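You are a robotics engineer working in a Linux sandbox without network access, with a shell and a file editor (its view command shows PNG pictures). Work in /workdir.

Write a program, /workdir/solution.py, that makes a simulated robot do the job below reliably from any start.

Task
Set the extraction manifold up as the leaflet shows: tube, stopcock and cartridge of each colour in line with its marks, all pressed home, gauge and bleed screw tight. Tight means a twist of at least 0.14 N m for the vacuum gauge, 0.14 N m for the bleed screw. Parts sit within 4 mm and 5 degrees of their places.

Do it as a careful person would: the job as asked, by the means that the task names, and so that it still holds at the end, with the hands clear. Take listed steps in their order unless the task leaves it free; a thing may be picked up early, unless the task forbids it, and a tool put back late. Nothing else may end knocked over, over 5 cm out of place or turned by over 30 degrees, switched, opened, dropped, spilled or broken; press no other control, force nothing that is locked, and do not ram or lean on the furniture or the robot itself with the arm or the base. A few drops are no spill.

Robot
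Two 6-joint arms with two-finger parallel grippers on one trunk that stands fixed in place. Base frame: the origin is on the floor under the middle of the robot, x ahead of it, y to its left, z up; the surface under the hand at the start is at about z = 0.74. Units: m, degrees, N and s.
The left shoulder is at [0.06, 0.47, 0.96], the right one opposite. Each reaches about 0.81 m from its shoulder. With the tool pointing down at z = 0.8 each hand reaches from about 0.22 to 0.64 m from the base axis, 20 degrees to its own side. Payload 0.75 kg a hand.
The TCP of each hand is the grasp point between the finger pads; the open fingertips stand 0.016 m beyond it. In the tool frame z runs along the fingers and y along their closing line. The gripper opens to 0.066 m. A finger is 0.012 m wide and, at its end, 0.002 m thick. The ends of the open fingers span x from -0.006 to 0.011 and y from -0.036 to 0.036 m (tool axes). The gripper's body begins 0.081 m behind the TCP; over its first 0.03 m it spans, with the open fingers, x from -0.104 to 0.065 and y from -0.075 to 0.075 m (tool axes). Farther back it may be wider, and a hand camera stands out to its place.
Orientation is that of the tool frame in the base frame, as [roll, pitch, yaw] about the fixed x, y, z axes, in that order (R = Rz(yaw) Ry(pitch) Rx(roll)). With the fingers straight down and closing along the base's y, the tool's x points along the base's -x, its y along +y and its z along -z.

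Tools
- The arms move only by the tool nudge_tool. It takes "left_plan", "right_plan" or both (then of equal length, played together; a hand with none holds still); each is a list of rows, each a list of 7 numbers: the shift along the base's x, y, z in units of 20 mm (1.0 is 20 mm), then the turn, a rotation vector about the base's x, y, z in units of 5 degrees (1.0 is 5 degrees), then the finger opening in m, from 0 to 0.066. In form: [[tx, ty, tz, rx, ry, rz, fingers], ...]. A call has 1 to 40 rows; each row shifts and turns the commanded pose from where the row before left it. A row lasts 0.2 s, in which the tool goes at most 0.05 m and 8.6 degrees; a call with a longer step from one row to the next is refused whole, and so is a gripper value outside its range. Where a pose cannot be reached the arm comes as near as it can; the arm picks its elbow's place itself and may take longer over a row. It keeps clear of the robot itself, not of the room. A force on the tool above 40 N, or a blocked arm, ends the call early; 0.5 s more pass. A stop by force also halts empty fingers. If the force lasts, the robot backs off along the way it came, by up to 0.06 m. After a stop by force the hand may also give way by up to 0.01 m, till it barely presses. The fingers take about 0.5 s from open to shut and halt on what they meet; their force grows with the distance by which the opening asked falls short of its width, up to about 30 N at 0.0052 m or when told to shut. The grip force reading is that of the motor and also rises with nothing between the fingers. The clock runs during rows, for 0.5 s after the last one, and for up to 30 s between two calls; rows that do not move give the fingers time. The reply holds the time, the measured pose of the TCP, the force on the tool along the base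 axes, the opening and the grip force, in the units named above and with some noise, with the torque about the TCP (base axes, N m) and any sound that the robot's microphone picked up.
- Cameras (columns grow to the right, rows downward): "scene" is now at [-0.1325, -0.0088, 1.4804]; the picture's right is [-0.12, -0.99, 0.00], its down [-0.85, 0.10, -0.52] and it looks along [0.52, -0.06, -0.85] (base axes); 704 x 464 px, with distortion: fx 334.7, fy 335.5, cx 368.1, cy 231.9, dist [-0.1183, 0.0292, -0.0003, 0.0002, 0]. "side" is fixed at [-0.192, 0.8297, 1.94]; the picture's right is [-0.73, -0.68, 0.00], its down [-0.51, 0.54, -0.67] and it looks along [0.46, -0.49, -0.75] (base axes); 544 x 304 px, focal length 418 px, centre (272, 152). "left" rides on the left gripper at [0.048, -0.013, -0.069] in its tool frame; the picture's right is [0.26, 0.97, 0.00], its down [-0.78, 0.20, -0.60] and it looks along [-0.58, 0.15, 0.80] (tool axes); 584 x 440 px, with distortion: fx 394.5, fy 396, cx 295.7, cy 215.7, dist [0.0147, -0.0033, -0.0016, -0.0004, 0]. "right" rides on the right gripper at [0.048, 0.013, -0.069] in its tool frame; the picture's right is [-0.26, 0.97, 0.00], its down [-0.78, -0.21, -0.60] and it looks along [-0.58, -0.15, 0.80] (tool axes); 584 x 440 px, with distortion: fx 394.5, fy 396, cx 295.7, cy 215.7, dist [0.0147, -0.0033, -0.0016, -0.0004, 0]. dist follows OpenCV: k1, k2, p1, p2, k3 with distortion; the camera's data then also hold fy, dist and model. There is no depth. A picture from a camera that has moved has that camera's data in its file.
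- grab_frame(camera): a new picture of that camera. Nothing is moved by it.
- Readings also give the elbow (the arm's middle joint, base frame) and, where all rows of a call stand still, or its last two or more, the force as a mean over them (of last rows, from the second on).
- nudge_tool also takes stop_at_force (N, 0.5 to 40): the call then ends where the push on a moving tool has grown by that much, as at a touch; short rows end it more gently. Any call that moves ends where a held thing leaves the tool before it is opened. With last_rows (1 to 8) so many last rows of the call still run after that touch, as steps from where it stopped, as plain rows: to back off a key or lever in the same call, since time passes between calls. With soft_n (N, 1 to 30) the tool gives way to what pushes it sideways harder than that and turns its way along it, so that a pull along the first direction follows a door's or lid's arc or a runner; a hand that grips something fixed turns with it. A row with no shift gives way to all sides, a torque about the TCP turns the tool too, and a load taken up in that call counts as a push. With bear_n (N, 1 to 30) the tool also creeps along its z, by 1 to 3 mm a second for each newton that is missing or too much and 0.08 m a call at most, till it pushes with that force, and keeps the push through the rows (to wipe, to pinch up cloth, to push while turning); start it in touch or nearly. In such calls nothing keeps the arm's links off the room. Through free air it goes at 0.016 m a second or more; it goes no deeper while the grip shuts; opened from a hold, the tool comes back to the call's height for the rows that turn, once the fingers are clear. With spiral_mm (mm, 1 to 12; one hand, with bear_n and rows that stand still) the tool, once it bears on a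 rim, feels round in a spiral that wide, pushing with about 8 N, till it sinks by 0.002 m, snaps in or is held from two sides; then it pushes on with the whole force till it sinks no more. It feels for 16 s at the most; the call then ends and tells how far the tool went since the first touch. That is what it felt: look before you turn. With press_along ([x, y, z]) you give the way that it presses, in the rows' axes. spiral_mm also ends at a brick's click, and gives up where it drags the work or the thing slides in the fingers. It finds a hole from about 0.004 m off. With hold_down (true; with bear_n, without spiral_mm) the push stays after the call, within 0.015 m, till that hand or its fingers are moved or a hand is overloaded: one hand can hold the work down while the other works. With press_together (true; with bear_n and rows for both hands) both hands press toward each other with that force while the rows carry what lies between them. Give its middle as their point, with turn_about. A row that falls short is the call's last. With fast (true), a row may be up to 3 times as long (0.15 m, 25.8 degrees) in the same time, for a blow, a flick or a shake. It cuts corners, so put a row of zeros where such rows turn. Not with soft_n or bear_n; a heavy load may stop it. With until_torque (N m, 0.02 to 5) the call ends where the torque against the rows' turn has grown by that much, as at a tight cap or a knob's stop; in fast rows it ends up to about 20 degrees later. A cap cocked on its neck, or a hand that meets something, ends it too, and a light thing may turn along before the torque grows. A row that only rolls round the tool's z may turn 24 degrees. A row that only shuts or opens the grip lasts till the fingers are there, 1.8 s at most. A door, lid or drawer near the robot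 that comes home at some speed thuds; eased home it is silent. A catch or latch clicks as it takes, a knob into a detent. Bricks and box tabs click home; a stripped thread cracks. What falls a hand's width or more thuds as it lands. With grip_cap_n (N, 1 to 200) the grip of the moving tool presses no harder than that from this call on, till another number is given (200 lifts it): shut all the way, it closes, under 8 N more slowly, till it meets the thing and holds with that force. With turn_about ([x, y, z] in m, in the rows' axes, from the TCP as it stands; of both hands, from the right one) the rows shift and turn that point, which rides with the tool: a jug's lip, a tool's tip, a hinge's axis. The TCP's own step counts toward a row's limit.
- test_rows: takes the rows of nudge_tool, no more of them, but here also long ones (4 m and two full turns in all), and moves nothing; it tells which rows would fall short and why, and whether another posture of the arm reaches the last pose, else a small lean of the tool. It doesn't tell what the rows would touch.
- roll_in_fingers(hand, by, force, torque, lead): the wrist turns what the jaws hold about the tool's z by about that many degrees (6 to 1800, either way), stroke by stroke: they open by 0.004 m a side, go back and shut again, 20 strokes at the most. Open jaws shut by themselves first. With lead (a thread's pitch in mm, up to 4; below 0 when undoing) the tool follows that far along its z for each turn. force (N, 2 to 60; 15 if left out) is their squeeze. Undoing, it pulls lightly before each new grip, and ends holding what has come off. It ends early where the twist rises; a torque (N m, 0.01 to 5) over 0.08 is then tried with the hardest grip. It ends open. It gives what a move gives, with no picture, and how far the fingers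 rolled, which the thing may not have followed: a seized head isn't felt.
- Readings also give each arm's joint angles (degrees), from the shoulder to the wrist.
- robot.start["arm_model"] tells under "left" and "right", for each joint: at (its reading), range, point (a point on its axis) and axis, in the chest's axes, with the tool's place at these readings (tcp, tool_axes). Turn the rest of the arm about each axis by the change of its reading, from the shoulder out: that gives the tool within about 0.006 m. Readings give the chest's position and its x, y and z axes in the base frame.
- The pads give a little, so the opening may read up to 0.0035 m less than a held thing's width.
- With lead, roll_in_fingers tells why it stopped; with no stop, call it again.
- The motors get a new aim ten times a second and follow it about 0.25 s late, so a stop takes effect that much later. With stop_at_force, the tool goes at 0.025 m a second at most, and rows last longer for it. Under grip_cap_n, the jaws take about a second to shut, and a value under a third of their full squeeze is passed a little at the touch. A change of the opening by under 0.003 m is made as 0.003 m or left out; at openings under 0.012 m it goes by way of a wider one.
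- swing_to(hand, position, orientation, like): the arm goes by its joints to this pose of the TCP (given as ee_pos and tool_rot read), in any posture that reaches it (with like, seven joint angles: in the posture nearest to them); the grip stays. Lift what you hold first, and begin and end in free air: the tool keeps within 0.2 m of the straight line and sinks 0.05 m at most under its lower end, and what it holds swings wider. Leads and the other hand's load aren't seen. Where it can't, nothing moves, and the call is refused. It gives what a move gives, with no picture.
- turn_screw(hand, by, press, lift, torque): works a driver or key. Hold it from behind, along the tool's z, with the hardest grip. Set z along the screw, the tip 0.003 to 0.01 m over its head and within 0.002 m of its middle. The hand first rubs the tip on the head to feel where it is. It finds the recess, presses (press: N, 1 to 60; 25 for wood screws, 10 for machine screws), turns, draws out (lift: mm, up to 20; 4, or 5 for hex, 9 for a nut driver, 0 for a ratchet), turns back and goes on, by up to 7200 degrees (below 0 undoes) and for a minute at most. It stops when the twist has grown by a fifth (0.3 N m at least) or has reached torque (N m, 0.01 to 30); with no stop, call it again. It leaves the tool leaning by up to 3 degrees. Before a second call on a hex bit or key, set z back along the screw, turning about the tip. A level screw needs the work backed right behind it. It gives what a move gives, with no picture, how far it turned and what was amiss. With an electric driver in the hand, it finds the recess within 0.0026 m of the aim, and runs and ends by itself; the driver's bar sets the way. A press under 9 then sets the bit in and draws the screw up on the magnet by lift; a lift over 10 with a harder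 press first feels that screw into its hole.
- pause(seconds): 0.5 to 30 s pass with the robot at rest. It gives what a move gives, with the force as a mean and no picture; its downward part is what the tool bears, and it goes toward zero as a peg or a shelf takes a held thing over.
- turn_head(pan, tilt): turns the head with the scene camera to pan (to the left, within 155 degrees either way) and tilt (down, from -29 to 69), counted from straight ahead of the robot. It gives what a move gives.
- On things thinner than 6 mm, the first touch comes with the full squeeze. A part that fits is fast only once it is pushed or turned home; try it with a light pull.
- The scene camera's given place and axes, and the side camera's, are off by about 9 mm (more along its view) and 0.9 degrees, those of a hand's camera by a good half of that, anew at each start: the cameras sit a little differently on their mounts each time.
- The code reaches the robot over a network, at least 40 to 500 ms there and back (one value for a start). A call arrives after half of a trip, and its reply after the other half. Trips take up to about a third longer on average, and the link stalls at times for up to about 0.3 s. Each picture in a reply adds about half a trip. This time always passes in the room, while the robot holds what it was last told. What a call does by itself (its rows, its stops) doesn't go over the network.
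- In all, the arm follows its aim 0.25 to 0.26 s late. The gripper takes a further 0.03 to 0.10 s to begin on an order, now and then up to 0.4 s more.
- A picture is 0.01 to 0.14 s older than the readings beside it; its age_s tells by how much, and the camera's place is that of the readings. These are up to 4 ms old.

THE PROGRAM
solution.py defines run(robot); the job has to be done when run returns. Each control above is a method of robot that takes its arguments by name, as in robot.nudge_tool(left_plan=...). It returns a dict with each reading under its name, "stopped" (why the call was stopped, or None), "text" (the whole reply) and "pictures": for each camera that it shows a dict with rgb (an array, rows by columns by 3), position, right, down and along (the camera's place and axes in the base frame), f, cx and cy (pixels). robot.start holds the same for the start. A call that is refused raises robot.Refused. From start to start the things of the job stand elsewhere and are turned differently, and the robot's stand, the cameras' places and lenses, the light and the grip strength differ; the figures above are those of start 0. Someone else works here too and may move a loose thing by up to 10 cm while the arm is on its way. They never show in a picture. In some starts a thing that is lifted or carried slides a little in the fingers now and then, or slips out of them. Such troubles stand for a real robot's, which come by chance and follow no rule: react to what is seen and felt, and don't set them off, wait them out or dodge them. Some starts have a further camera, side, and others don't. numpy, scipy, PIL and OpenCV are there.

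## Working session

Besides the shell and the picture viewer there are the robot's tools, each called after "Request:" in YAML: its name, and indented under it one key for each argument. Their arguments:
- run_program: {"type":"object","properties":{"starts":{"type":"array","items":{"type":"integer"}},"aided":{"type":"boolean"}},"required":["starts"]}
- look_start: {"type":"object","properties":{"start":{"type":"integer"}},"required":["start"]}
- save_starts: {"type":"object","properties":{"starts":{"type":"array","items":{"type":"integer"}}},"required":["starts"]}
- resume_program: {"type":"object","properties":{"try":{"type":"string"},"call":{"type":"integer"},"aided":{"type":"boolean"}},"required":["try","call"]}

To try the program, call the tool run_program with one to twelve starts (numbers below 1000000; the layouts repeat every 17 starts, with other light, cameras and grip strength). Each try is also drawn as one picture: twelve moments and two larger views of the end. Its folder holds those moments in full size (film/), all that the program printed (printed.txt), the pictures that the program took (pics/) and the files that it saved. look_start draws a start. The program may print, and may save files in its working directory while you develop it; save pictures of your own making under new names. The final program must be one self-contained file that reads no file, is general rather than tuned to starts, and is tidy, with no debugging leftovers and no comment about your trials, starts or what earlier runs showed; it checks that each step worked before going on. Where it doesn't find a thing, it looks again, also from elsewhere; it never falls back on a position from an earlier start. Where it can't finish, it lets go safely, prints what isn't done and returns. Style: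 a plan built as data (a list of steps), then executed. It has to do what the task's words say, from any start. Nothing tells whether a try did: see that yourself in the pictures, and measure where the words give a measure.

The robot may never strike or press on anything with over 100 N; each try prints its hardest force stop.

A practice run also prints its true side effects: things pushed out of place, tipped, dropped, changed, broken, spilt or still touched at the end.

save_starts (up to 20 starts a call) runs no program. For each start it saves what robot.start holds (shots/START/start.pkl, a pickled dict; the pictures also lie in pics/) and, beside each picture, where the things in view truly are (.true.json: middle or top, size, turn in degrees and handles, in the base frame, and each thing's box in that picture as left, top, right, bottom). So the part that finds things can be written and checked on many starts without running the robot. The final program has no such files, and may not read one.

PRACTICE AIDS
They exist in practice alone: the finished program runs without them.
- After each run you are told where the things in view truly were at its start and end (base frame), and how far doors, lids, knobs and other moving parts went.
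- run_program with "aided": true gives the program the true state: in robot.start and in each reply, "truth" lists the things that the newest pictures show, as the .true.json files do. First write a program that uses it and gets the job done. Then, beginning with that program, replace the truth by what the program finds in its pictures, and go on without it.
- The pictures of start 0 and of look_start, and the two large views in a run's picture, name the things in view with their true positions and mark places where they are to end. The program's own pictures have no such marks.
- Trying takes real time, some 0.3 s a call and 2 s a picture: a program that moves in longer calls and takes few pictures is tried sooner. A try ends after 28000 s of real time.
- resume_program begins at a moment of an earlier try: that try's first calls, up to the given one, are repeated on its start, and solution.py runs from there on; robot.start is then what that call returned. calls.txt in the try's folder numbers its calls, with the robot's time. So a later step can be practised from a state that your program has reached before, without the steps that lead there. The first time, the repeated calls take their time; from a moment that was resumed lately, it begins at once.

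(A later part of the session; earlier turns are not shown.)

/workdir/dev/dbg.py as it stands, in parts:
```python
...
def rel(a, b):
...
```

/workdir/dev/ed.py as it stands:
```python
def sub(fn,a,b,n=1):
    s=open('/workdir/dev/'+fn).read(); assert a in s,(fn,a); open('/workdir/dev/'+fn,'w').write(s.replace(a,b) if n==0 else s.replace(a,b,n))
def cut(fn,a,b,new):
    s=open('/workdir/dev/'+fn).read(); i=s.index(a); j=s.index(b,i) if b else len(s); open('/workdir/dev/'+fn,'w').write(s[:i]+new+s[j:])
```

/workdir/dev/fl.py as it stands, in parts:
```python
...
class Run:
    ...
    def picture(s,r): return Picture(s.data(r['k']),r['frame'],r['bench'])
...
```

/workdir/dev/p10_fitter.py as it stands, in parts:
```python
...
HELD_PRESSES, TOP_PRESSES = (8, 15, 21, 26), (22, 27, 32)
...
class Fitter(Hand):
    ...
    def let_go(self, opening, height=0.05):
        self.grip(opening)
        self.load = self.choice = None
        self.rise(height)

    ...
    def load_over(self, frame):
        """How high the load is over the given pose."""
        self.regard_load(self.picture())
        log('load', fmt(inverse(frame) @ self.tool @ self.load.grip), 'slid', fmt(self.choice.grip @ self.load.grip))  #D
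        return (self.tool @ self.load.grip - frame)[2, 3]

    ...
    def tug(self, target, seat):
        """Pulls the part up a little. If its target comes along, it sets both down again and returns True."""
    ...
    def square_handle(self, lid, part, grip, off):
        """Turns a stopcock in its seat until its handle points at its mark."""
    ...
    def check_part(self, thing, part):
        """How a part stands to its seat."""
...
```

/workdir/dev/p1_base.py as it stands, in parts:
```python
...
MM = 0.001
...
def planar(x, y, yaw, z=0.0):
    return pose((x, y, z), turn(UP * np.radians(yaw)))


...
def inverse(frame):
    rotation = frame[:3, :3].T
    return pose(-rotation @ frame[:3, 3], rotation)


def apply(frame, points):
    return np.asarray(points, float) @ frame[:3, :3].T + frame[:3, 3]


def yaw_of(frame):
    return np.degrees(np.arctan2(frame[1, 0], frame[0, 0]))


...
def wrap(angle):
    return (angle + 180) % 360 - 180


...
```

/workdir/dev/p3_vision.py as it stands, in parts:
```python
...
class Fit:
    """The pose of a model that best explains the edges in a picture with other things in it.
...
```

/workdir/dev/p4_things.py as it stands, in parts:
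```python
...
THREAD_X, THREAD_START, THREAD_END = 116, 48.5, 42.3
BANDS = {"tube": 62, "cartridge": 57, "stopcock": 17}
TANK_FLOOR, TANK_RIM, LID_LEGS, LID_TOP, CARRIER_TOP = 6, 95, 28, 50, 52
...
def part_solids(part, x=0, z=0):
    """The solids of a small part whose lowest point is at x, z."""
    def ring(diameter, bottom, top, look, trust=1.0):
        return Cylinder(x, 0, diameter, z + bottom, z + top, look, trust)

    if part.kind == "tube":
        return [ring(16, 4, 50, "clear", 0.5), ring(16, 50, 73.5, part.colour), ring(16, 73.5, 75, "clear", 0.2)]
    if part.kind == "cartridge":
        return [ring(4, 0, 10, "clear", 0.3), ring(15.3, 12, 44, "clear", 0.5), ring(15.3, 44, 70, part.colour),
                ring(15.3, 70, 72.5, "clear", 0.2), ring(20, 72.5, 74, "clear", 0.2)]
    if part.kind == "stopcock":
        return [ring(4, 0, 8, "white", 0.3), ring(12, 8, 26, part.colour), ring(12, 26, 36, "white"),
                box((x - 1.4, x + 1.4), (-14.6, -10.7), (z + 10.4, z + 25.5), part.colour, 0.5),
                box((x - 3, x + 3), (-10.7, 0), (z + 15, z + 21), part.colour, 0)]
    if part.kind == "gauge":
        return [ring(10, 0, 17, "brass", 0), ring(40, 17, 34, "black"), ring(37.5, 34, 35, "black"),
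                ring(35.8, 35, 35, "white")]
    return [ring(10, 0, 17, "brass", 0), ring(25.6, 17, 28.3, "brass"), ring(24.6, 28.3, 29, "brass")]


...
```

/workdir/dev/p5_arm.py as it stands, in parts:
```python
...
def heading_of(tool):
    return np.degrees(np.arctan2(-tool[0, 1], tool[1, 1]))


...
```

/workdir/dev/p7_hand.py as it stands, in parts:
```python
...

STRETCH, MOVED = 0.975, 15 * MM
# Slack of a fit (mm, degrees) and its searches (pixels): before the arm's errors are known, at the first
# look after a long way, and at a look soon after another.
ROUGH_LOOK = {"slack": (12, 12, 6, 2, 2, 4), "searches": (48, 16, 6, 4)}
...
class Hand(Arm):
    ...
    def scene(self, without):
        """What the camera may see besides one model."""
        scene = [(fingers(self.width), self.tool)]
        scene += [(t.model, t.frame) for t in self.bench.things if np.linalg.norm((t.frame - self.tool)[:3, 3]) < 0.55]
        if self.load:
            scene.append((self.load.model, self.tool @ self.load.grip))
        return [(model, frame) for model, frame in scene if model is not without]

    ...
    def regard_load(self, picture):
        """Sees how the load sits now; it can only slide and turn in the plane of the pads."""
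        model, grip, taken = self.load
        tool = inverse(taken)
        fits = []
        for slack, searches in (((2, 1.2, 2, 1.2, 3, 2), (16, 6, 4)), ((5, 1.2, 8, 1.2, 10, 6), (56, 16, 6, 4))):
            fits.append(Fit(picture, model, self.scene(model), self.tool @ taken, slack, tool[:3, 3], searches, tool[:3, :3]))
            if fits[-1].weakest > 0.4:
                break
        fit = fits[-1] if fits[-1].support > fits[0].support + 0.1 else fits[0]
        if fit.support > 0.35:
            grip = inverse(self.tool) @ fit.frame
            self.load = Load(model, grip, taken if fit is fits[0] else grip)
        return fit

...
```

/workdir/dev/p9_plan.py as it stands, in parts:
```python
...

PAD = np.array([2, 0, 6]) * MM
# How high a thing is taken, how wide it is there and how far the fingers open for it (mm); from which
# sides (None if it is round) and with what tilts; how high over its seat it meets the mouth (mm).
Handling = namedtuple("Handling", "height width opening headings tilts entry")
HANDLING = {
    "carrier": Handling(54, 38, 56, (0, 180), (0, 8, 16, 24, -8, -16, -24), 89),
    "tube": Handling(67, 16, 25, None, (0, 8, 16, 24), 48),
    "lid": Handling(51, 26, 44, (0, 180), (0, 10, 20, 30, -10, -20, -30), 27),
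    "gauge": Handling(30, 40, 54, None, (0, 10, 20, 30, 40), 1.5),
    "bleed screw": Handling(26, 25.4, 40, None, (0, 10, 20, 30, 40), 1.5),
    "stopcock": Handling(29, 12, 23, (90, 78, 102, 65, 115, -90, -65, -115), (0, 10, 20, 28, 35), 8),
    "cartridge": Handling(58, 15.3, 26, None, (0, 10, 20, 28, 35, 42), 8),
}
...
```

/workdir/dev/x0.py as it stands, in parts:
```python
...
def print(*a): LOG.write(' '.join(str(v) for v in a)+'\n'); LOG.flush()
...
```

```bash
cd /workdir/dev; cat p10_fitter.py; cat drun.py dbg.py b.sh s.sh l.sh
```

```text
# ----------------------------------------------------------------------------------------------
# Fetching and fitting
# ----------------------------------------------------------------------------------------------

# One way to do an errand: the thing's pose in its source's and its target's axes, and the tool's in its own.
Choice = namedtuple("Choice", "cost hand errand start seat grip")
# The forces (N) tried on a push fit: while it is held, and then with the fingertips on its top.
HELD_PRESSES, TOP_PRESSES = (8, 15, 21, 26), (22, 27, 32)
# Where a part is set down in search of its hole, one try after the other (mm ahead and to the left).
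PECKS = ((-0.4, 0), (-1.4, 0), (-0.4, 1.3), (-0.4, -1.3), (1.0, 0), (-1.8, 1.8), (-1.8, -1.8), (-3, 0))
# The twist (N m, beyond the wrist's friction) that ends a stroke, that is aimed at, and that will do.
SNUG, TIGHT, TIGHT_ENOUGH = 0.15, 0.24, 0.17
# The camera looks forward past the fingertips, so it sees more of what is below from a little way back.
STEP_BACK = pose((20 * MM, 0, -5 * MM))


class Fitter(Hand):
    """A hand that takes things from their places and fits them."""

    choice = None

    def best_turn(self, errand, thing, place, grip, rise):
        """What it costs to hold the errand's thing at a place on another, and that place turned as is best."""
        handling, points = HANDLING[errand.kind], hand_points(HANDLING[errand.kind].opening * MM)
        best = (np.inf, place)
        for angle in (0,) if handling.headings else range(0, 360, 15):
            turned = place @ planar(0, 0, angle)
            tool = thing.frame @ turned @ grip
            cost = max(self.strain(tool), self.strain(lift(rise) @ tool))
            if cost < best[0] and errand.part:
                cost += 0.6 * ramp(self.clearance([tool, lift(0.02) @ tool], points), 6 * MM, -2 * MM) ** 2
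            best = min(best, (cost, turned), key=lambda option: option[0])
        return best

    def best_seat(self, errand, grip):
        return self.best_turn(errand, errand.target, errand.seat, grip, errand.entry + HOVER / 2)

    def choose(self, errand):
        """The best way for this hand to do an errand."""
        choices, start = [], errand.start
        with errand.source.lacking(errand.part):
            for grip, awkward in grips_for(errand.kind):
                fetch, turned = self.best_turn(errand, errand.source, start, grip, 0.04)
                fit, seat = self.best_seat(errand, grip)
                choices.append(Choice(awkward + fetch + fit, self, errand, turned, seat, grip))
        return min(choices, key=lambda choice: choice.cost)

    def approach(self, thing, goal, focus, heights, point):
        """Comes down toward the pose goal() by the given heights over it, with a look at the thing from each."""
        def vantage():
            return self.vantage(lift(heights[0]) @ goal(), apply(thing.frame, focus))

        self.travel(vantage()[0])
        self.look(thing, focus, FIRST_LOOK)
        self.line_up(thing, lambda: lift(heights[1]) @ goal(), focus, point, 4 * MM, vantage()[1])
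        self.line_up(thing, lambda: lift(heights[2]) @ goal(), focus, point, 1.3 * MM)

    def line_up(self, thing, goal, focus, point, within, *way):
        """Moves and looks by turns until a point of the tool is where the pose goal() puts it."""
        for attempt in range(5):
            self.go(*way[attempt:], goal(), within=within, step=10 * MM, point=point)
            self.look(thing, focus)
            if self.miss(goal(), point) < within * (1 + 0.3 * attempt):
                return
        raise Trouble(f"the {self.side} hand does not get into line with the {thing.name}")

    def holds(self, width):
        return abs(self.width + 1.5 * MM - width * MM) < 3 * MM

    def close_on(self, name, width):
        opening = self.opening
        self.grip(0)
        if not self.holds(width):
            self.grip(opening)
            raise Trouble(f"the {name} is not between the fingers")

    def rise(self, height=0.05):
        self.go(self.within_reach(lift(height) @ self.tool), step=10 * MM, within=12 * MM)

    def lower(self, target):
        """Goes gently down to a pose that something may keep it from."""
        self.glide(target, step=5 * MM, free=False)

    def let_go(self, opening, height=0.05):
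        self.grip(opening)
        self.load = self.choice = None
        self.rise(height)

    def fetch(self, choice):
        errand, source, handling = choice.errand, choice.errand.source, HANDLING[choice.errand.kind]
        focus = apply(choice.start @ choice.grip, PAD)
        self.opening = handling.opening * MM
        self.approach(source, lambda: source.frame @ choice.start @ choice.grip, focus, (0.065, 0.035, 0), PAD)
        grip = inverse(self.tool) @ source.frame @ choice.start
        self.close_on(errand.name, handling.width)
        if errand.part:
            model = Model(part_solids(errand.part))
            del source.holds[errand.part]
        else:
            model, source.frame = source.model, None
        self.load, self.choice = Load(model, grip, grip), choice
        self.rise()
        self.regard_load(self.picture())

    def load_over(self, frame):
        """How high the load is over the given pose."""
        self.regard_load(self.picture())
        log('load', fmt(inverse(frame) @ self.tool @ self.load.grip), 'slid', fmt(self.choice.grip @ self.load.grip))  #D
        return (self.tool @ self.load.grip - frame)[2, 3]

    def insert(self, target, seat):
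        """Lowers the part in the hand into its hole, makes it fast there as its kind needs, and leaves it."""
        errand, shift = self.choice.errand, PECKS[0]
        enter = {"tube": self.slide_in, "stopcock": self.snap_in, "cartridge": self.snap_in}.get(errand.kind, self.thread_in)
        mouth, heights = seat[:3, 3] + UP * errand.entry, errand.entry + np.array([HOVER, 15 * MM, 4 * MM])

        def goal():
            tool = target.frame @ seat @ inverse(self.load.grip)
            return pose(apply(planar(0, 0, heading_of(tool)), np.r_[shift, 0] * MM)) @ tool

        self.approach(target, goal, mouth, heights, self.load.grip[:3, 3])
        self.snapped = False
        for shift in PECKS:
            if shift != PECKS[0]:
                self.line_up(target, lambda: lift(heights[2]) @ goal(), mouth, self.load.grip[:3, 3], 1.3 * MM)
            log('over', shift, fmt(inverse(target.frame @ seat) @ self.tool @ self.load.grip)); rel(target.name, errand.name)  #D
            if enter(errand, seat, goal()):
                break
        else:
            raise Trouble(f"the {errand.name} does not go into its hole")
        rel(target.name, errand.name)  #D
        target.holds[errand.part] = tuple(seat[[0, 2], 3] / MM)
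        grip = self.choice.grip
        self.let_go(HANDLING[errand.kind].opening * MM, 0.025)
        off = self.check_part(target, errand.part)
        rel(target.name, errand.name)  #D
        if enter == self.snap_in and not self.snapped:
            self.press_top(target, errand.part)
        if errand.kind == "stopcock":
            self.square_handle(target, errand.part, grip, off)
        self.rise(0.025)

    def slide_in(self, errand, seat, goal):
        """Lowers a tube through its mouth and down to its seat; tells whether it got there."""
        for height, allowed in ((errand.entry - 12 * MM, errand.entry - 4 * MM), (-1.5 * MM, 4.5 * MM)):
            self.lower(lift(height) @ goal)
            if self.load_over(errand.target.frame @ seat) > allowed:
                self.lower(lift(errand.entry + 5 * MM) @ goal)
                return False
        self.ease()
        return True

    def snap_in(self, errand, seat, goal):
        """Sets a push fit on its hole; if it enters, presses it harder and harder until it snaps home.
        Tells whether it has entered."""
        place, entered = errand.target.frame @ seat, False
        self.lower(lift(-1.5 * MM) @ goal)
        for force in HELD_PRESSES:
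            if self.snapped:
                break
            entered = self.load_over(place) < errand.entry - 3.5 * MM or entered
            rel(errand.target.name, errand.name)  #D
            if not entered and force > HELD_PRESSES[0]:
                entered = self.tug(errand.target, seat)
                if not entered:
                    return False
            upright = pose((self.tool @ self.load.grip)[:3, 3], place[:3, :3]) @ inverse(self.load.grip)
            if self.miss(upright) > 1.2 * MM:
                self.lower(upright)
            self.push(upright, force)
            log('PUSH', force, self.snapped, (self.tool - upright)[:3, 3].round(4) * 1e3)  #D
        self.load_over(place)  #D
        return True

    def thread_in(self, errand, seat, goal):
        """Sets a screw on its hole and gives it a short turn; tells whether the thread has caught."""
        self.lower(lift(-3 * MM) @ goal)
        self.load_over(errand.target.frame @ seat)  #D
        axis = pose((errand.target.frame @ seat)[:3, 3])
        self.lower(axis @ planar(0, 0, -25) @ inverse(axis) @ lift(-3 * MM) @ goal)
        return self.tug(errand.target, seat)

    def tug(self, target, seat):
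        """Pulls the part up a little. If its target comes along, it sets both down again and returns True."""
        before = self.tool
        self.lower(lift(10 * MM) @ before)
        picture, risen = self.picture(), (self.tool - before)[2, 3]
        self.regard_load(picture)
        fit = Fit(picture, target.model, self.scene(target.model), lift(risen / 2) @ target.frame,
                  (1, 1, 5, 1, 1.5, 0.5), seat[:3, 3], (24, 8, 4))
        log('TUG', 'risen %.1f lid %.1f' % (risen * 1e3, risen * 500 + fit.change[2] * 1e3), fmt(inverse(fit.frame @ seat) @ self.tool @ self.load.grip))  #D
        if fit.change[2] < 0:
            return False
        self.lower(before)
        self.push(before, 5)
        return True

    def press_top(self, lid, part):
        """Presses a push fit that stands in its hole home with the tips of the shut fingers."""
        top = apply(lid.seat(part), UP * Model(part_solids(part)).corners[:, 2].max())
        tilt = 180 - lean_of(self.tool)
        tips = np.array([3.5 + min(tilt, 5), 0, 16]) * MM
        rotation = self.tool[:3, :3]

        def goal():
            return pose(apply(lid.frame, top), rotation) @ pose(-tips)

        self.go(lift(0.015) @ goal(), step=10 * MM, within=4 * MM)
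        self.grip(0)
        for force in TOP_PRESSES:
            self.line_up(lid, lambda: lift(5 * MM) @ goal(), top, tips, 1.3 * MM)
            self.lower(goal())
            self.push(self.tool, force)
            log('TOP', force, self.snapped, (self.tool - goal())[:3, 3].round(4) * 1e3)  #D
            if self.snapped:
                break
        self.rise(0.015)
        self.grip(HANDLING[part.kind].opening * MM)
        if not self.snapped:
            raise Trouble(f"the {part.colour} {part.kind} does not snap home")

    def square_handle(self, lid, part, grip, off):
        """Turns a stopcock in its seat until its handle points at its mark."""
        handling = HANDLING[part.kind]
        for _ in range(3):
            if abs(yaw_of(off)) < 2:
                return
            log('SQUARE %.1f' % yaw_of(off))  #D
            place = lid.frame @ lid.seat(part)
            self.go(place @ planar(0, 0, yaw_of(off)) @ grip, step=10 * MM, within=1.2 * MM, point=PAD)
            self.close_on(part.kind, handling.width)
            self.lower(place @ planar(0, 0, -yaw_of(off)) @ inverse(place) @ self.tool)
            self.let_go(handling.opening * MM, 0.025)
            off = self.check_part(lid, part)
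            rel('lid', part.colour + ' stopcock')  #D

    def check_part(self, thing, part):
        """How a part stands to its seat."""
        picture, seat = self.picture(), thing.seat(part)
        fit = Fit(picture, thing.model, self.scene(thing.model), thing.frame, pivot=seat[:3, 3], **NEXT_LOOK)
        if sound(fit):
            self.settle(thing, fit.frame, seat[:3, 3])
            picture.frame = self.tool @ self.mount
        with thing.lacking(part):
            fit = Fit(picture, Model(part_solids(part)), self.scene(None), thing.frame @ seat, (1, 1, 4, 2, 2, 8),
                      searches=(24, 10, 6, 4))
        log('CHECK', part.kind, fmt(inverse(thing.frame @ seat) @ fit.frame), 's%.2f' % fit.support)  #D
        if fit.support < 0.3:
            raise Trouble(f"the {part.kind} is not in its place")
        return inverse(thing.frame @ seat) @ fit.frame

    def tighten(self, lid, part):
        """Turns a screw that stands in its thread, stroke by stroke, until it is tight."""
        handling, x = HANDLING[part.kind], lid.holds[part][0]
        heading = self.bearing(apply(lid.frame, (x * MM, 0, 0))) + 80 - yaw_of(lid.frame)
        grip = tool_pose(UP * (handling.height + 5) * MM, heading)

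        def goal():
            return lid.frame @ lid.seat(part) @ grip

        self.opening, frictions = handling.opening * MM, []
        self.approach(lid, goal, apply(lid.seat(part), UP * 0.03), (0.06, 0.03, 0), PAD)
        for _ in range(24):
            self.close_on(part.kind, handling.width)
            stopped, twist = self.roll(range(4, 161, 4), force=2, until_torque=SNUG)
            friction = np.median(frictions or [0.06])
            log('STROKE %.2f' % twist, 'z%.1f' % lid.holds[part][1], bool(stopped))  #D
            if stopped or twist > friction + SNUG:
                tight = self.nip(friction) > TIGHT_ENOUGH
            else:
                tight, frictions = False, frictions + [twist]
            self.grip(handling.opening * MM)
            self.go(goal(), within=1.5 * MM)
            lid.holds[part] = (x, lid.holds[part][1] + 0.7 * self.check_part(lid, part)[2, 3] / MM)
            if tight and lid.holds[part][1] < THREAD_END + 2.5:
                lid.holds[part] = (x, THREAD_END)
                return self.rise()
            if self.miss(goal()) > 1.5 * MM:
                self.go(goal(), within=1.5 * MM)
        raise Trouble(f"the {part.kind} does not come tight")

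    def nip(self, friction):
        """Turns on in small steps; returns the twist that the screw has taken."""
        twists = []
        while len(twists) < 3 or len(twists) < 9 and np.mean(twists[-3:]) < TIGHT:
            twists.append(self.roll([3] * 3)[1] - friction)
        log('NIP', np.round(twists, 2), 'friction %.2f' % friction)  #D
        return np.mean(twists[-3:])

    def limb(self, tool):
        """Points along the gripper and the forearm."""
        body, wrist = apply(tool, [-UP * 0.09, -UP * self.linkage.hand])
        return np.vstack([np.linspace(body, wrist, 4), np.linspace(wrist, self.linkage.shoulder + UP * 0.25, 8)])

    def viewpoints(self, thing, height, distances, shunned=None):
        """Poses from which all of a thing shows, the best first; they keep away from the shunned points."""
        place, rated = thing.frame[:3, 3] + UP * height, []
        for swing, tilt, distance in product(range(-60, 61, 20), (30, 20, 10), distances):
            heading = self.bearing(place) + swing
            view = self.view(place, heading, tilt, distance)
            cost = self.strain(view) + abs(swing) / 250 - tilt / 100 + distance
            cost += 0.4 * np.cos(np.radians(heading - yaw_of(thing.frame))) ** 2
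            if shunned is not None and cdist(self.limb(view), shunned).min() < 0.25:
                continue
            if np.isfinite(cost):
                rated.append((cost, heading, view))
        while rated:
            _, heading, view = min(rated, key=lambda rating: rating[0])
            rated = [rating for rating in rated if abs(rating[1] - heading) > 1]
            yield view

    def seek(self, thing):
        """Where a thing is, from a view of all of it."""
        if not self.load:
            self.opening = WIDEST
        for view in islice(self.viewpoints(thing, 0.04, (0.3, 0.34)), 3):
            self.travel(view, within=10 * MM)
            fit = self.find(self.picture(), thing)
            if fit:
                return fit.frame
        raise Lost(thing)

    def inspect(self, thing):
        self.settle(thing, self.seek(thing))

    def watch(self, holder, tank):
        """From where it is, sees how the other hand's load stands to the tank, and places the tank on the
        map by that. Tells whether it saw both."""
        picture, (model, grip, _) = self.picture(), holder.load
        grasp, rim = fingers(holder.width), UP * TANK_RIM * MM
        load = Fit(picture, model, self.scene(None) + [(grasp, holder.tool)], holder.tool @ grip,
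                   (5, 5, 5, 1.5, 1.5, 2), inverse(grip)[:3, 3], (20, 8, 4))
        others = [(model, load.frame), (grasp, load.frame @ inverse(grip))]
        fit = sound(load) and self.find(picture, tank, rim, FIRST_LOOK, others)
        if fit: log('link', (load.change[:3] * 1e3).round(1), 'rel', fmt(inverse(fit.frame) @ load.frame)); rel('tank', holder.choice.errand.kind)  #D
        if fit and holder.settle(tank, holder.tool @ grip @ inverse(load.frame) @ fit.frame, rim) > MOVED:
            raise Moved("the tank has moved")
        return bool(fit)

    def shift_tank(self, tank, wall, frames):
        """Takes the open tank by a wall and carries it, just off the bench, through the frames."""
        frames = [tank.frame] + frames[1:]
        grips = [held_at((wall.x, wall.y, WALL_HEIGHT), wall.heading, tilt) for tilt in np.linspace(0, wall.tilt, 5)]
        grip = min(grips, key=lambda grip: 0.1 * (1 + grip[2, 2]) / 0.25 + max(
            stretch_cost(self.stretch(lift(0.02) @ frame @ grip)) for frame in frames))
        self.opening = 26 * MM
        self.travel(self.within_reach(lift(0.06) @ tank.frame @ grip @ STEP_BACK))
        marker = tank.stack[-1]
        fit = Fit(self.picture(), marker.model, self.scene(marker.model), marker.frame, **FIRST_LOOK)
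        if fit.support < 0.5 or self.settle(marker, fit.frame) > MOVED:
            raise Lost(marker)
        self.go(lift(0.025) @ tank.frame @ grip, step=10 * MM, within=3 * MM)
        self.go(tank.frame @ grip, step=10 * MM)
        self.close_on("tank's wall", 6.5)
        self.glide(*[lift(0.02) @ frame @ grip for frame in frames], step=10 * MM, free=False)
        self.lower(frames[-1] @ grip)
        self.ease()
        tank.move_to(self.tool @ inverse(grip))
        self.let_go(22 * MM)
        self.inspect(tank.stack[-1])
        log('goal', fmt(frames[-1]), 'tank', fmt(tank.frame)); truth('tank')  #D
class _P(_pk.Pickler):
    def persistent_id(self, o):
        if isinstance(o, Spy): return 'robot'
        if isinstance(o, type) and globals().get(o.__name__) is o: return o.__name__
def checkpoint(crew):
    _P(open('ck%d.pkl' % _S['calls'], 'wb')).dump((crew, dict(_S, last={})))
    log('CK', _S['calls'], 'step', _S['step'])
def run(robot):
    robot = Spy(robot); first = 0
    if RESUME:
        class U(_pk.Unpickler):
            def persistent_load(self, p): return robot if p == 'robot' else globals()[p]
        crew, s = U(open(RESUME, 'rb')).load(); _S.update(s, grabs=0); first = s['step']
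    else: crew = Crew(robot)
    for i, (words, step, *args) in list(enumerate(PLAN))[first:LAST]:
        _S['step'] = i; log('######', i, words); checkpoint(crew)
        trouble = None
        for attempt in range(8):
            try:
                if trouble: crew.recover(trouble)
                step(crew, *args); break
            except Trouble as t:
                trouble = t; log('TROUBLE', type(t).__name__, t, '@', _tb()); truth('tank')
                if 'STOP' in str(t) or any(h.load and not h.holds(HANDLING[h.choice.errand.kind].width) for h in crew.hands): print('dropped in', words); _dump(); return
            except Exception:
                log('CRASH', repr(_sys.exc_info()[1]), _tb()); print('crashed in', words); _dump(); return
        else: print('failed in', words, trouble); _dump(); return
    _dump(); log('DONE')
def _tb():
    import traceback; return '<'.join('%s:%d' % (f.name, f.lineno) for f in traceback.extract_tb(_sys.exc_info()[2])[:0:-1])
def _dump(): _P(open('fits.pkl', 'wb')).dump(_REC)
import pickle as _pk, time as _time, os as _os, sys as _sys
np.set_printoptions(precision=3, suppress=True, linewidth=200)
_LOG = open('log.txt', 'w'); _REC = []; _S = {'n': 0, 'calls': 0, 'clock': 0.0, 'grabs': 0}
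def log(*a): _LOG.write('[%d %.0fs] ' % (_S['calls'], _S['clock']) + ' '.join(str(v) for v in a) + '\n'); _LOG.flush()
def rec(tag, r): _REC.append((tag, r))
def save(): _pk.dump(_REC, open('log.pkl', 'wb'))
def fmt(f): return '(%.1f %.1f %.1f|%.1f %.1f %.1f)' % (*f[:3, 3] * 1e3, *np.degrees(turn_vector(f[:3, :3])))
def _who():
    f, o = _sys._getframe(2), []
    while f and len(o) < 4:
        if f.f_code.co_name[0] not in '<_' and f.f_code.co_name not in ('send', 'glide', 'reach', 'run'): o.append(f.f_code.co_name)
        f = f.f_back
    return '<'.join(o)
_fit0 = Fit.__init__
def _fit(self, picture, model, others, guess, *a, **k):
    _fit0(self, picture, model, others, guess, *a, **k)
    if not hasattr(picture, 'n'): _S['n'] += 1; picture.n = _S['n']; picture.drawn = []
    m = self.matches; who = _who()
    log('   fit p%d %s s%.2f w%.2f d%.2f n%d ch' % (picture.n, who, self.support, self.weakest, self.doubt * 1e3, m.count), (self.change[:3] * 1e3).round(1), np.degrees(self.change[3:]).round(1))
    if 'read_rack' not in who: _REC.append(dict(n=picture.n, k=_S['grabs'] - 1, call=_S['calls'], who=who, frame=picture.frame.copy(), bench=picture.bench, model=model, others=others, guess=guess, a=a, kw=k, result=self.frame, truth=_S.get('last', {}).get('truth')))
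    if 'read_rack' in who and self.support < 0.75: return
    e, q = self._nearest(m.predict(self.frame), 1.0)
    picture.drawn.append((picture.project(apply(self.frame, m.points)), e, q))
    im = np.clip(picture.colours * picture.bench * (170 / picture.bench.mean()), 0, 255).astype('uint8')
    for px, e, q in picture.drawn:
        for p, ee, qq in zip(px, e, q):
            cv2.circle(im, tuple(int(v) for v in np.clip(p, -99, 999) * 16), 12, (0, 255, 0) if abs(ee) < 1.5 and qq > 0.12 else (255, 0, 0) if qq > 0.12 else (0, 200, 255), -1, cv2.LINE_AA, 4)
    im = np.ascontiguousarray(im[::-1, ::-1, ::-1]); cv2.putText(im, 'p%d c%d %s' % (picture.n, _S['calls'], who), (4, 14), 0, 0.42, (0, 255, 255), 1, cv2.LINE_AA)
    cv2.imwrite('p%03d.jpg' % picture.n, im, [1, 88])
Fit.__init__ = _fit
class Spy:
    def __init__(self, robot): self._r = robot
    def __getattr__(self, name):
        f = getattr(self._r, name)
        if name in ('start', 'Refused'): return f
        def call(*a, **k):
            r = f(*a, **k); _S['calls'] += 1; _S['clock'] = r.get('clock', _S['clock']); _S['last'] = r
            _S['grabs'] += name == 'grab_frame'
            if name != 'grab_frame':
                h = 'left' if 'left_plan' in k or k.get('hand') == 'left' else 'right'; rows = k.get(h + '_plan', [])
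                o = {x: v for x, v in k.items() if not x.endswith('plan')}
                extra = [l[:150] for l in dict.fromkeys(r['text'].split('\n')) if not l.startswith(('left_', 'right_', 'clock', 'chest', 'head', 'left joints', 'right joints', 'stops so far'))]
                log('   ', name[:5], h[0], len(rows), _who(), o or '', 'F', np.array(r[h + '_contact_force']), 'w%.1f' % (r[h + '_grip_width'] * 1e3), 'z%.1f' % (r[h + '_ee_pos'][2] * 1e3), *extra)
            return r
        return call
_glide0 = Arm.glide
def _glide(self, *t, **k):
    r = _glide0(self, *t, **k); e = self.tool[:3, 3] - t[-1][:3, 3]
    log('      miss', (e * 1e3).round(1), np.degrees(turn_vector(self.tool[:3, :3] @ t[-1][:3, :3].T)).round(1), *(('sag', np.degrees(self.sag).round(2), 'play', np.degrees(self.play).round(2)) if _S.get('kf') else ()))
    return r
Arm.glide = _glide
def truth(*names):
    for t in _S['last'].get('truth', []):
        if any(n in t['name'] for n in names): log('   TRUE', t['name'], *[t.get(k) for k in ('centre', 'yaw', 'tilt', 'foot_top_z')])

def rel(a, b):
    b = b.replace(' tube', ' collection')
    T = [[t for t in _S['last'].get('truth', []) if n in t['name']] for n in (a, b)]
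    if T[0] and T[1]:
        p, q = T[0][0], T[1][0]; f = planar(*p['centre'][:2], p['yaw'], BENCH)
        log('   TRUE', b, 'in', a, (apply(inverse(f), q['centre']) * 1e3).round(1), 'yaw', wrap(q['yaw'] - p['yaw']), 'tilts', p.get('tilt'), q.get('tilt'), 'foot', q['foot_top_z'], 'base', p['centre'], p['yaw'])
    else: log('   TRUE unseen', a, b)

#!/bin/bash
# b.sh [last step] [run call] -> dev solution.py
cd /workdir/dev; R=None; [ -n "$2" ] && R="'$(ls -d /workdir/runs/$2*/ | tail -1)ck$3.pkl'"
echo "RESUME, LAST = $R, ${1:-99}" > /tmp/cfg.py
./mk.sh p1_base.py p2_solids.py p3_vision.py p4_things.py p5_arm.py p6_bench.py p7_hand.py p8_racks.py p9_plan.py p10_fitter.py p11_crew.py dbg.py /tmp/cfg.py drun.py
#!/bin/bash
# s.sh run-prefix : short summary of every start of a run
for d in /workdir/runs/$1*/; do echo "== $(basename $d)"; grep -E "${2:-TROUBLE|CRASH|DONE|SNAP|NIP|stopped|thud|crack|MOVE}" $d/log.txt | grep -v 'torque grew' | sed -E 's/ +/ /g; s/\[ /[/g; s/ [0-9]+s\]/]/; s/\|-?0.0 -?0.0//g; s/ 740.0//g' | cut -c1-${W:-200}; done
#!/bin/bash
# l.sh run [from-regex] [n lines] [filter-out]
f=$(ls -d /workdir/runs/$1*/ | tail -1)log.txt
sed -n "/${2:-.}/,\$p" $f | grep -vE "${4:-miss|read_rack}" | head -${3:-60} | sed -E 's/ +/ /g; s/\[ /[/g; s/ [0-9]+s\]/]/' | cut -c1-${W:-210}
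```

```bash
cd /workdir/dev; cat ed.py fl.py | head -80; cat > /tmp/e.py <<'EOF'
from ed import *
sub('p4_things.py', '''ring(15.3, 12, 44, "clear", 0.5), ring(15.3, 44, 70, part.colour),
                ring(15.3, 70, 72.5, "clear", 0.2)''', '''ring(15.6, 12, 45, "clear", 0.5), ring(15.6, 45, 71, part.colour),
                ring(15.6, 71, 72.5, "clear", 0.2)''')
sub('p4_things.py', '"cartridge": 57', '"cartridge": 58')
sub('p9_plan.py', 'Handling(58, 15.3,', 'Handling(58, 15.6,')
sub('p7_hand.py', '''        """Sees how the load sits now; it can only slide and turn in the plane of the pads."""
        model, grip, taken = self.load
        tool = inverse(taken)
        fits = []
        for slack, searches in (((2, 1.2, 2, 1.2, 3, 2), (16, 6, 4)), ((5, 1.2, 8, 1.2, 10, 6), (56, 16, 6, 4))):
            fits.append(Fit(picture, model, self.scene(model), self.tool @ taken, slack, tool[:3, 3], searches, tool[:3, :3]))
''', '''        """Sees how the load sits now; it can slide and turn in the plane of the pads, and roll between them."""
        model, grip, taken = self.load
        pads, axes = apply(inverse(taken), PAD), planar(0, 0, heading_of(inverse(taken)))[:3, :3]
        fits = []
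        for slack, searches in (((2, 1.2, 2, 1.2, 3, 6), (16, 6, 4)), ((5, 1.2, 8, 1.2, 10, 10), (56, 16, 6, 4))):
            fits.append(Fit(picture, model, self.scene(model), self.tool @ taken, slack, pads, searches, axes))
''')
sub('p9_plan.py', 'PAD = np.array([2, 0, 6]) * MM\n', '')
sub('p7_hand.py', 'STRETCH, MOVED = 0.975, 15 * MM\n', 'STRETCH, MOVED = 0.975, 15 * MM\nPAD = np.array([2, 0, 6]) * MM\n')
EOF
python /tmp/e.py
```

```text
def sub(fn,a,b,n=1):
    s=open('/workdir/dev/'+fn).read(); assert a in s,(fn,a); open('/workdir/dev/'+fn,'w').write(s.replace(a,b) if n==0 else s.replace(a,b,n))
def cut(fn,a,b,new):
    s=open('/workdir/dev/'+fn).read(); i=s.index(a); j=s.index(b,i) if b else len(s); open('/workdir/dev/'+fn,'w').write(s[:i]+new+s[j:])
# loader for fits.pkl: L=Run('030_start0'); L.fits ; L.picture(rec)
from dv import *
import re
G={'__name__':'sol'}
load('p1_base.py','p2_solids.py','p3_vision.py','p4_things.py','p5_arm.py','p6_bench.py','p7_hand.py','p8_racks.py','p9_plan.py','p10_fitter.py','p11_crew.py',g=G)
G.update(log=lambda *a:None)
globals().update({k:v for k,v in G.items() if not k.startswith('__')})
class U(pickle.Unpickler):
    def persistent_load(self,p): return None if p=='robot' else G[p]
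class Run:
    def __init__(s,n):
        s.d=rundir(n); s.fits=U(open(s.d+'/fits.pkl','rb')).load()
        s.files=sorted([f for f in glob.glob(s.d+'/pics/*.png') if '/000_' not in f],key=lambda f:int(re.search(r'(\d+)_[^/]*$',f).group(1)))
    def by(s,n): return [r for r in s.fits if r['n']==n]
    def data(s,k):
        f=s.files[k]; d=json.load(open(f[:-4]+'.json')); d['rgb']=np.array(Image.open(f).convert('RGB')); return d
    def raw(s,n): return s.data(s.by(n)[0]['k'])['rgb'][::-1,::-1]
    def picture(s,r): return Picture(s.data(r['k']),r['frame'],r['bench'])
    def ck(s,c): return U(open(s.d+'/ck%d.pkl'%c,'rb')).load()[0]
def draw(pic,model,frame,box,sc=4,gamma=0.7):
    """raw crop (unflipped box x0,y0,x1,y1 in flipped coordinates) with all model edge points"""
    im=np.clip(pic.colours*pic.bench*(170/pic.bench.mean()),0,255); im=(255*(im/255)**gamma).astype('uint8')[::-1,::-1]
    x0,y0,x1,y1=box; im=np.ascontiguousarray(cv2.resize(im[y0:y1,x0:x1],None,fx=sc,fy=sc,interpolation=cv2.INTER_CUBIC))
    if model is not None:
        px=pic.size-1-pic.project(apply(frame,model.edges(apply(inverse(frame),pic.eye))[0]))
        for p in px: cv2.circle(im,tuple(int(v) for v in ((p-(x0,y0)+0.5)*sc-0.5)*16),22,(0,255,255),-1,cv2.LINE_AA,4)
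    return im
def around(pic,model,frame,m=14):
    px=pic.size-1-pic.project(apply(frame,model.corners)); lo=np.maximum(px.min(0)-m,0).astype(int); hi=np.minimum(px.max(0)+m,pic.size).astype(int)
    return (*lo,*hi)Traceback (most recent call last):
  File "/tmp/e.py", line 1, in <module>
    from ed import *
ModuleNotFoundError: No module named 'ed'
```

```bash
cd /workdir/dev; PYTHONPATH=. python /tmp/e.py; cat > t52.py <<'EOF'
from fl import *
L=Run('033')
for r in L.fits:
    if r['who'].startswith('regard_load') and len(r['model'].solids)==5 and isinstance(r['model'].solids[-1],Hull) and r['a'][0][0]==2:
        pic=L.picture(r); tool=r['others'][0][1]; taken=inverse(tool)@r['guess']
        pads, axes = apply(inverse(taken), PAD), planar(0, 0, heading_of(inverse(taken)))[:3, :3]
        out=[]
        for trust in (0.5,1.0):
            r['model'].solids[3].trust=trust
            f=Fit(pic,r['model'],r['others'],r['guess'],(2,1.2,2,1.2,3,6),pads,(16,6,4),axes)
            out.append('%.1f s%.2f'%(np.degrees(f.change[5]),f.support))
        T={t['name']:t for t in r['truth'] or []}
        lid=[t for n,t in T.items() if 'lid' in n]; c=apply(r['result'],(0,0,0.018))
        sc=sorted([t for n,t in T.items() if 'stopcock' in n and 'rack' not in n],key=lambda t:np.linalg.norm(np.array(t['centre'])-c))
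        lidm=[fr for m,fr in r['others'] if len(m.solids)>18 and abs(fr[2,3]-0.807)<0.004]
        est=wrap(yaw_of(f.frame)-yaw_of(lidm[0])) if lidm else None
        old=wrap(yaw_of(r['result'])-yaw_of(lidm[0])) if lidm else None
        print(r['n'],r['who'][12:40],out,'old %.1f est %.1f'%(old,est), 'true',wrap(sc[0]['yaw']-lid[0]['yaw']) if lid and sc else None, sc and sc[0].get('tilt'))
EOF
python t52.py
```

```text
147 fetch<fit ['0.4 s0.80', '0.4 s0.79'] old -4.6 est -4.5 true -5.0 0
148 look<approach<insert ['0.2 s0.62', '0.2 s0.63'] old 0.1 est 0.3 true 0.0 1
149 look<line_up<approach ['0.4 s0.61', '0.4 s0.60'] old 0.2 est 0.5 true 0.0 1
150 look<line_up<approach ['0.5 s0.61', '0.6 s0.60'] old 0.2 est 0.6 true 0.0 1
151 load_over<snap_in<insert ['1.5 s0.52', '3.1 s0.58'] old 0.3 est 3.4 true 3.0 5
152 load_over<snap_in<insert ['0.4 s0.51', '3.3 s0.59'] old 0.0 est 3.4 true 3.0 4
153 load_over<snap_in<insert ['0.3 s0.58', '2.0 s0.60'] old 0.1 est 2.1 true 3.0 0
161 fetch<fit ['-0.6 s0.64', '-0.7 s0.65'] old -5.7 est -6.2 true -6.0 1
162 look<approach<insert ['-0.6 s0.62', '-0.8 s0.64'] old 0.0 est -0.4 true -1.0 1
163 look<line_up<approach ['-0.9 s0.67', '-1.0 s0.64'] old -0.0 est -0.7 true -1.0 1
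164 look<line_up<approach ['-0.7 s0.65', '-0.9 s0.66'] old -0.0 est -0.5 true -1.0 1
165 load_over<snap_in<insert ['-0.7 s0.61', '-0.9 s0.65'] old 0.1 est -0.5 true -1.0 1
166 load_over<snap_in<insert ['-0.8 s0.65', '-1.1 s0.69'] old 0.3 est -0.5 true -1.0 1
167 load_over<snap_in<insert ['-1.7 s0.70', '-1.7 s0.69'] old 0.1 est -1.3 true -2.0 0
172 fetch<fit ['0.4 s0.79', '0.4 s0.80'] old -4.8 est -4.7 true -6.0 1
173 look<approach<insert ['-2.0 s0.61', '-2.1 s0.67'] old -1.2 est -2.5 true -3.0 1
174 look<line_up<approach ['-1.8 s0.57', '-1.9 s0.57'] old 0.7 est -1.1 true -2.0 0
175 look<line_up<approach ['-1.9 s0.58', '-2.0 s0.61'] old -0.2 est -1.4 true -2.0 1
176 load_over<snap_in<insert ['-1.2 s0.62', '-1.2 s0.65'] old 0.2 est -0.7 true -2.0 0
177 load_over<snap_in<insert ['-1.3 s0.62', '-1.2 s0.70'] old 0.1 est -0.6 true -2.0 0
178 load_over<snap_in<insert ['-1.0 s0.59', '-1.1 s0.62'] old 0.2 est -0.5 true -2.0 0
179 load_over<snap_in<insert ['-1.3 s0.58', '-1.6 s0.66'] old 0.2 est -1.0 true -3.0 0
184 fetch<fit ['0.8 s0.71', '-1.2 s0.73'] old -5.1 est -6.6 true -6.0 1
185 look<approach<insert ['-0.3 s0.64', '-0.3 s0.66'] old -0.5 est -0.5 true -1.0 0
186 look<line_up<approach ['-0.2 s0.58', '-0.2 s0.61'] old -0.0 est -0.0 true 0.0 1
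187 look<line_up<approach ['-0.2 s0.60', '-0.2 s0.63'] old 0.2 est 0.1 true 0.0 1
188 load_over<snap_in<insert ['-0.3 s0.73', '-0.3 s0.75'] old -0.2 est -0.4 true -1.0 0
189 load_over<snap_in<insert ['-0.4 s0.73', '-0.3 s0.75'] old -0.2 est -0.5 true -1.0 1
190 load_over<snap_in<insert ['-0.6 s0.73', '-0.5 s0.75'] old -0.0 est -0.6 true -1.0 0
195 fetch<fit ['0.7 s0.86', '-0.3 s0.89'] old -4.6 est -5.3 true -6.0 0
196 look<approach<insert ['-3.3 s0.66', '-3.5 s0.68'] old -0.6 est -4.1 true -5.0 1
197 look<line_up<approach ['-0.7 s0.59', '-0.7 s0.63'] old -0.5 est -0.9 true -1.0 1
198 look<line_up<approach ['-0.8 s0.62', '-0.9 s0.66'] old -0.0 est -0.7 true -1.0 1
199 load_over<snap_in<insert ['0.1 s0.64', '0.1 s0.68'] old 0.5 est 0.5 true 0.0 1
200 load_over<snap_in<insert ['-0.1 s0.69', '-0.1 s0.71'] old -0.1 est -0.2 true -1.0 1
201 load_over<snap_in<insert ['-0.2 s0.58', '-0.2 s0.61'] old 0.1 est -0.1 true -1.0 1
202 load_over<snap_in<insert ['-0.1 s0.64', '-1.3 s0.68'] old 0.1 est -1.2 true -1.0 0
```

```bash
cd /workdir/dev; cat > /tmp/e.py <<'EOF'
from ed import *
sub('p4_things.py', '(z + 10.4, z + 25.5), part.colour, 0.5)', '(z + 10.4, z + 25.5), part.colour)')
sub('p10_fitter.py', '(8, 15, 21, 26), (22, 27, 32)', '(10, 16, 21, 26), (22, 27, 32)')
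sub('p10_fitter.py', 'PECKS = ((-0.4, 0), (-1.4, 0), (-0.4, 1.3), (-0.4, -1.3), (1.0, 0), (-1.8, 1.8), (-1.8, -1.8), (-3, 0))',
 'PECKS = ((-0.7, 0), (-1.8, 0), (-0.7, 1.3), (-0.7, -1.3), (0.7, 0), (-2, 1.8), (-2, -1.8), (-3.2, 0))')
cut('p10_fitter.py', '        for force in HELD_PRESSES:', '            upright = ', '''        for pushes, force in enumerate(HELD_PRESSES):
            if self.snapped:
                break
            sunk = errand.entry - self.load_over(place)
            rel(errand.target.name, errand.name)  #D
            entered = entered or sunk > 3.2 * MM
            if not entered and (sunk < 0.7 * MM or pushes > 1):
                entered = self.tug(errand.target, seat)
                if not entered:
                    return False
''')
cut('p10_fitter.py', '    def square_handle', '    def check_part', '')
sub('p10_fitter.py', '''        grip = self.choice.grip
        self.let_go(HANDLING[errand.kind].opening * MM, 0.025)
        off = self.check_part(target, errand.part)
''', '''        self.let_go(HANDLING[errand.kind].opening * MM, 0.025)
        self.check_part(target, errand.part)
''')
sub('p10_fitter.py', '''        if errand.kind == "stopcock":
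            self.square_handle(target, errand.part, grip, off)
''', '')
EOF
PYTHONPATH=. python /tmp/e.py; grep -E "CK|######" /workdir/runs/030_start0/log.txt | tail -12; ./b.sh 9 030_start0 241; ls /workdir/runs
```

```text
[204 374s] CK 204 step 6
[204 374s] CK 204 step 6
[241 445s] CK 241 step 6
[241 445s] ###### 7 screw the gauge in
[241 445s] CK 241 step 7
[241 445s] CK 241 step 7
[263 484s] CHECK gauge (0.0 -0.1 -1.2|0.1 0.0 0.0) s0.02
[264 486s] CK 264 step 7
[275 519s] CK 275 step 7
[287 551s] CK 287 step 7
[298 582s] CK 298 step 7
[313 618s] CK 313 step 7
002_start2
003_start0
004_start0
005_start0
006_start0
007_start3
008_start3
009_start0
009_start1
009_start2
009_start3
009_start4
009_start5
009_start6
009_start7
009_start8
010_start10
010_start11
010_start12
010_start13
010_start14
010_start15
010_start16
010_start9
011_start13
012_start13
013_start13
014_start0
015_start0
016_start15
017_start15
018_start15
019_start0
020_start0
021_start0
021_start2
021_start3
021_start4
021_start5
021_start7
022_start2
023_start0
023_start2
023_start4
023_start5
023_start9
024_start2
025_start2
026_start2
027_start2
028_start2
029_start2
030_start0
030_start2
030_start4
031_start2
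032_start2
033_start2
```

```bash
cd /workdir/dev; cat > /tmp/e.py <<'EOF'
from ed import *
sub('drun.py', "first = s['step']\n", "first = s['step']\n        for t in crew.bench.things: t._models = {}\n")
EOF
PYTHONPATH=. python /tmp/e.py; ./b.sh 9 030_start0 241
```

```text
(no output)
```

Request:
resume_program:
  try: "030_start0"
  call: 241
  aided: true

```text
start 0: the program ran to its end; ended at 1020 s after 199 calls; force stops 1, the hardest at 40 N; side effects: none; picture: runs/034_start0/film.png
truly, at the start (base frame, m): manifold tank middle [0.427, -0.066, 0.787], turned -105.0 degrees; tube carrier middle [0.434, 0.249, 0.782], turned -80.0 degrees; manifold lid middle [0.406, -0.397, 0.765], turned -91.0 degrees; red collection tube middle [0.573, 0.169, 0.781], turned -76.0 degrees; yellow collection tube middle [0.547, 0.277, 0.781], turned -76.0 degrees; green collection tube middle [0.582, 0.133, 0.781], turned -76.0 degrees; blue collection tube middle [0.556, 0.241, 0.781], turned -76.0 degrees; purple collection tube middle [0.565, 0.205, 0.781], turned -76.0 degrees; red stopcock middle [0.56, -0.278, 0.766], turned -90.0 degrees; red cartridge middle [0.666, 0.257, 0.781], turned -86.0 degrees; yellow stopcock middle [0.561, -0.315, 0.766], turned -90.0 degrees; yellow cartridge middle [0.673, 0.146, 0.781], turned -86.0 degrees; green stopcock middle [0.56, -0.204, 0.766], turned -90.0 degrees; green cartridge middle [0.668, 0.22, 0.781], turned -86.0 degrees; blue stopcock middle [0.561, -0.352, 0.766], turned -90.0 degrees; blue cartridge middle [0.664, 0.293, 0.781], turned -86.0 degrees
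truly, at the end (base frame, m): manifold tank middle [0.389, -0.015, 0.787], turned -84.0 degrees; tube carrier middle [0.388, -0.017, 0.788], turned -84.0 degrees; manifold lid middle [0.389, -0.02, 0.832], turned -85.0 degrees; red collection tube middle [0.382, 0.05, 0.787], turned -55.0 degrees; yellow collection tube middle [0.385, 0.017, 0.787], turned -151.0 degrees; green collection tube middle [0.388, -0.017, 0.787], turned -111.0 degrees; blue collection tube middle [0.391, -0.051, 0.787], turned -114.0 degrees; purple collection tube middle [0.394, -0.085, 0.787], turned -112.0 degrees; red stopcock middle [0.56, -0.278, 0.766], turned -90.0 degrees; red cartridge middle [0.666, 0.257, 0.781], turned -86.0 degrees; yellow stopcock middle [0.561, -0.315, 0.766], turned -90.0 degrees; yellow cartridge middle [0.673, 0.146, 0.781], turned -86.0 degrees; green cartridge middle [0.668, 0.22, 0.781], turned -86.0 degrees; blue stopcock middle [0.561, -0.352, 0.766], turned -90.0 degrees; blue cartridge middle [0.664, 0.293, 0.781], turned -86.0 degrees; purple cartridge middle [0.671, 0.183, 0.781], turned -86.0 degrees
```

```bash
cd /workdir/dev; W=170 ./s.sh 034 'TROUBLE|CRASH|DONE|NIP|stopped|thud|crack|TUG|over|=====|STROKE|TRUE'
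```

```text
== 034_start0
[241] ===== gauge right cost 0.13 tilt 30 head -0 turns 105 150
[257] over (-0.7, 0) (-0.3 0.6 6.0|0.3 -0.2 0.0)
[257] TRUE unseen lid gauge
[259] fit p103 regard_load<load_over<thread_in<insert s0.61 w0.50 d1.00 n51 ch [0.1 0.3 0.5] [-0. -0.3 0.1]
[262] TUG risen 3.1 lid 2.8 (-1.8 1.1 -0.2|0.0 -0.1 -25.9)
[265] TRUE unseen lid gauge
[268] TRUE unseen lid gauge
[278] STROKE 0.03 z48.5 False
[285] STROKE 0.11 z47.9 False
[291] STROKE 0.04 z47.2 False
[296] STROKE 0.06 z46.8 False
[302] STROKE 0.06 z46.2 False
[307] STROKE 0.07 z45.6 False
[315] STROKE -0.17 z44.7 True
[321] NIP [0.22 0.2 0.22 0.22 0.23 0.31] friction 0.06
[326] ===== bleed screw right cost 0.05 tilt 20 head -0 turns 120 135
[345] over (-0.7, 0) (-1.8 0.5 5.1|0.0 0.4 0.3)
[345] TRUE unseen lid bleed screw
[347] fit p123 regard_load<load_over<thread_in<insert s0.53 w0.25 d1.38 n31 ch [-0.1 0.2 0.2] [0.1 0.1 -0. ]
[347] fit p123 regard_load<load_over<thread_in<insert s0.61 w0.46 d1.53 n31 ch [-0.2 0.3 0.6] [0.1 1.8 -0.2]
[350] TUG risen 5.8 lid 6.3 (0.5 -0.5 -0.1|1.3 -0.5 -25.7)
[353] TRUE unseen lid bleed screw
[356] TRUE unseen lid bleed screw
[365] STROKE 0.04 z48.5 False
[370] STROKE 0.05 z48.7 False
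[375] STROKE 0.02 z48.2 False
[382] STROKE 0.07 z47.6 False
[387] STROKE 0.03 z47.6 False
[392] STROKE 0.04 z46.9 False
[397] STROKE 0.05 z46.0 False
[402] STROKE -0.01 z45.9 False
[408] STROKE 0.04 z45.0 False
[415] STROKE -0.02 z44.5 False
[421] STROKE 0.01 z44.3 False
[427] STROKE 0.02 z43.2 False
[432] STROKE -0.21 z42.8 True
[435] NIP [0.24 0.27 0.31] friction 0.04
[440] DONE
```

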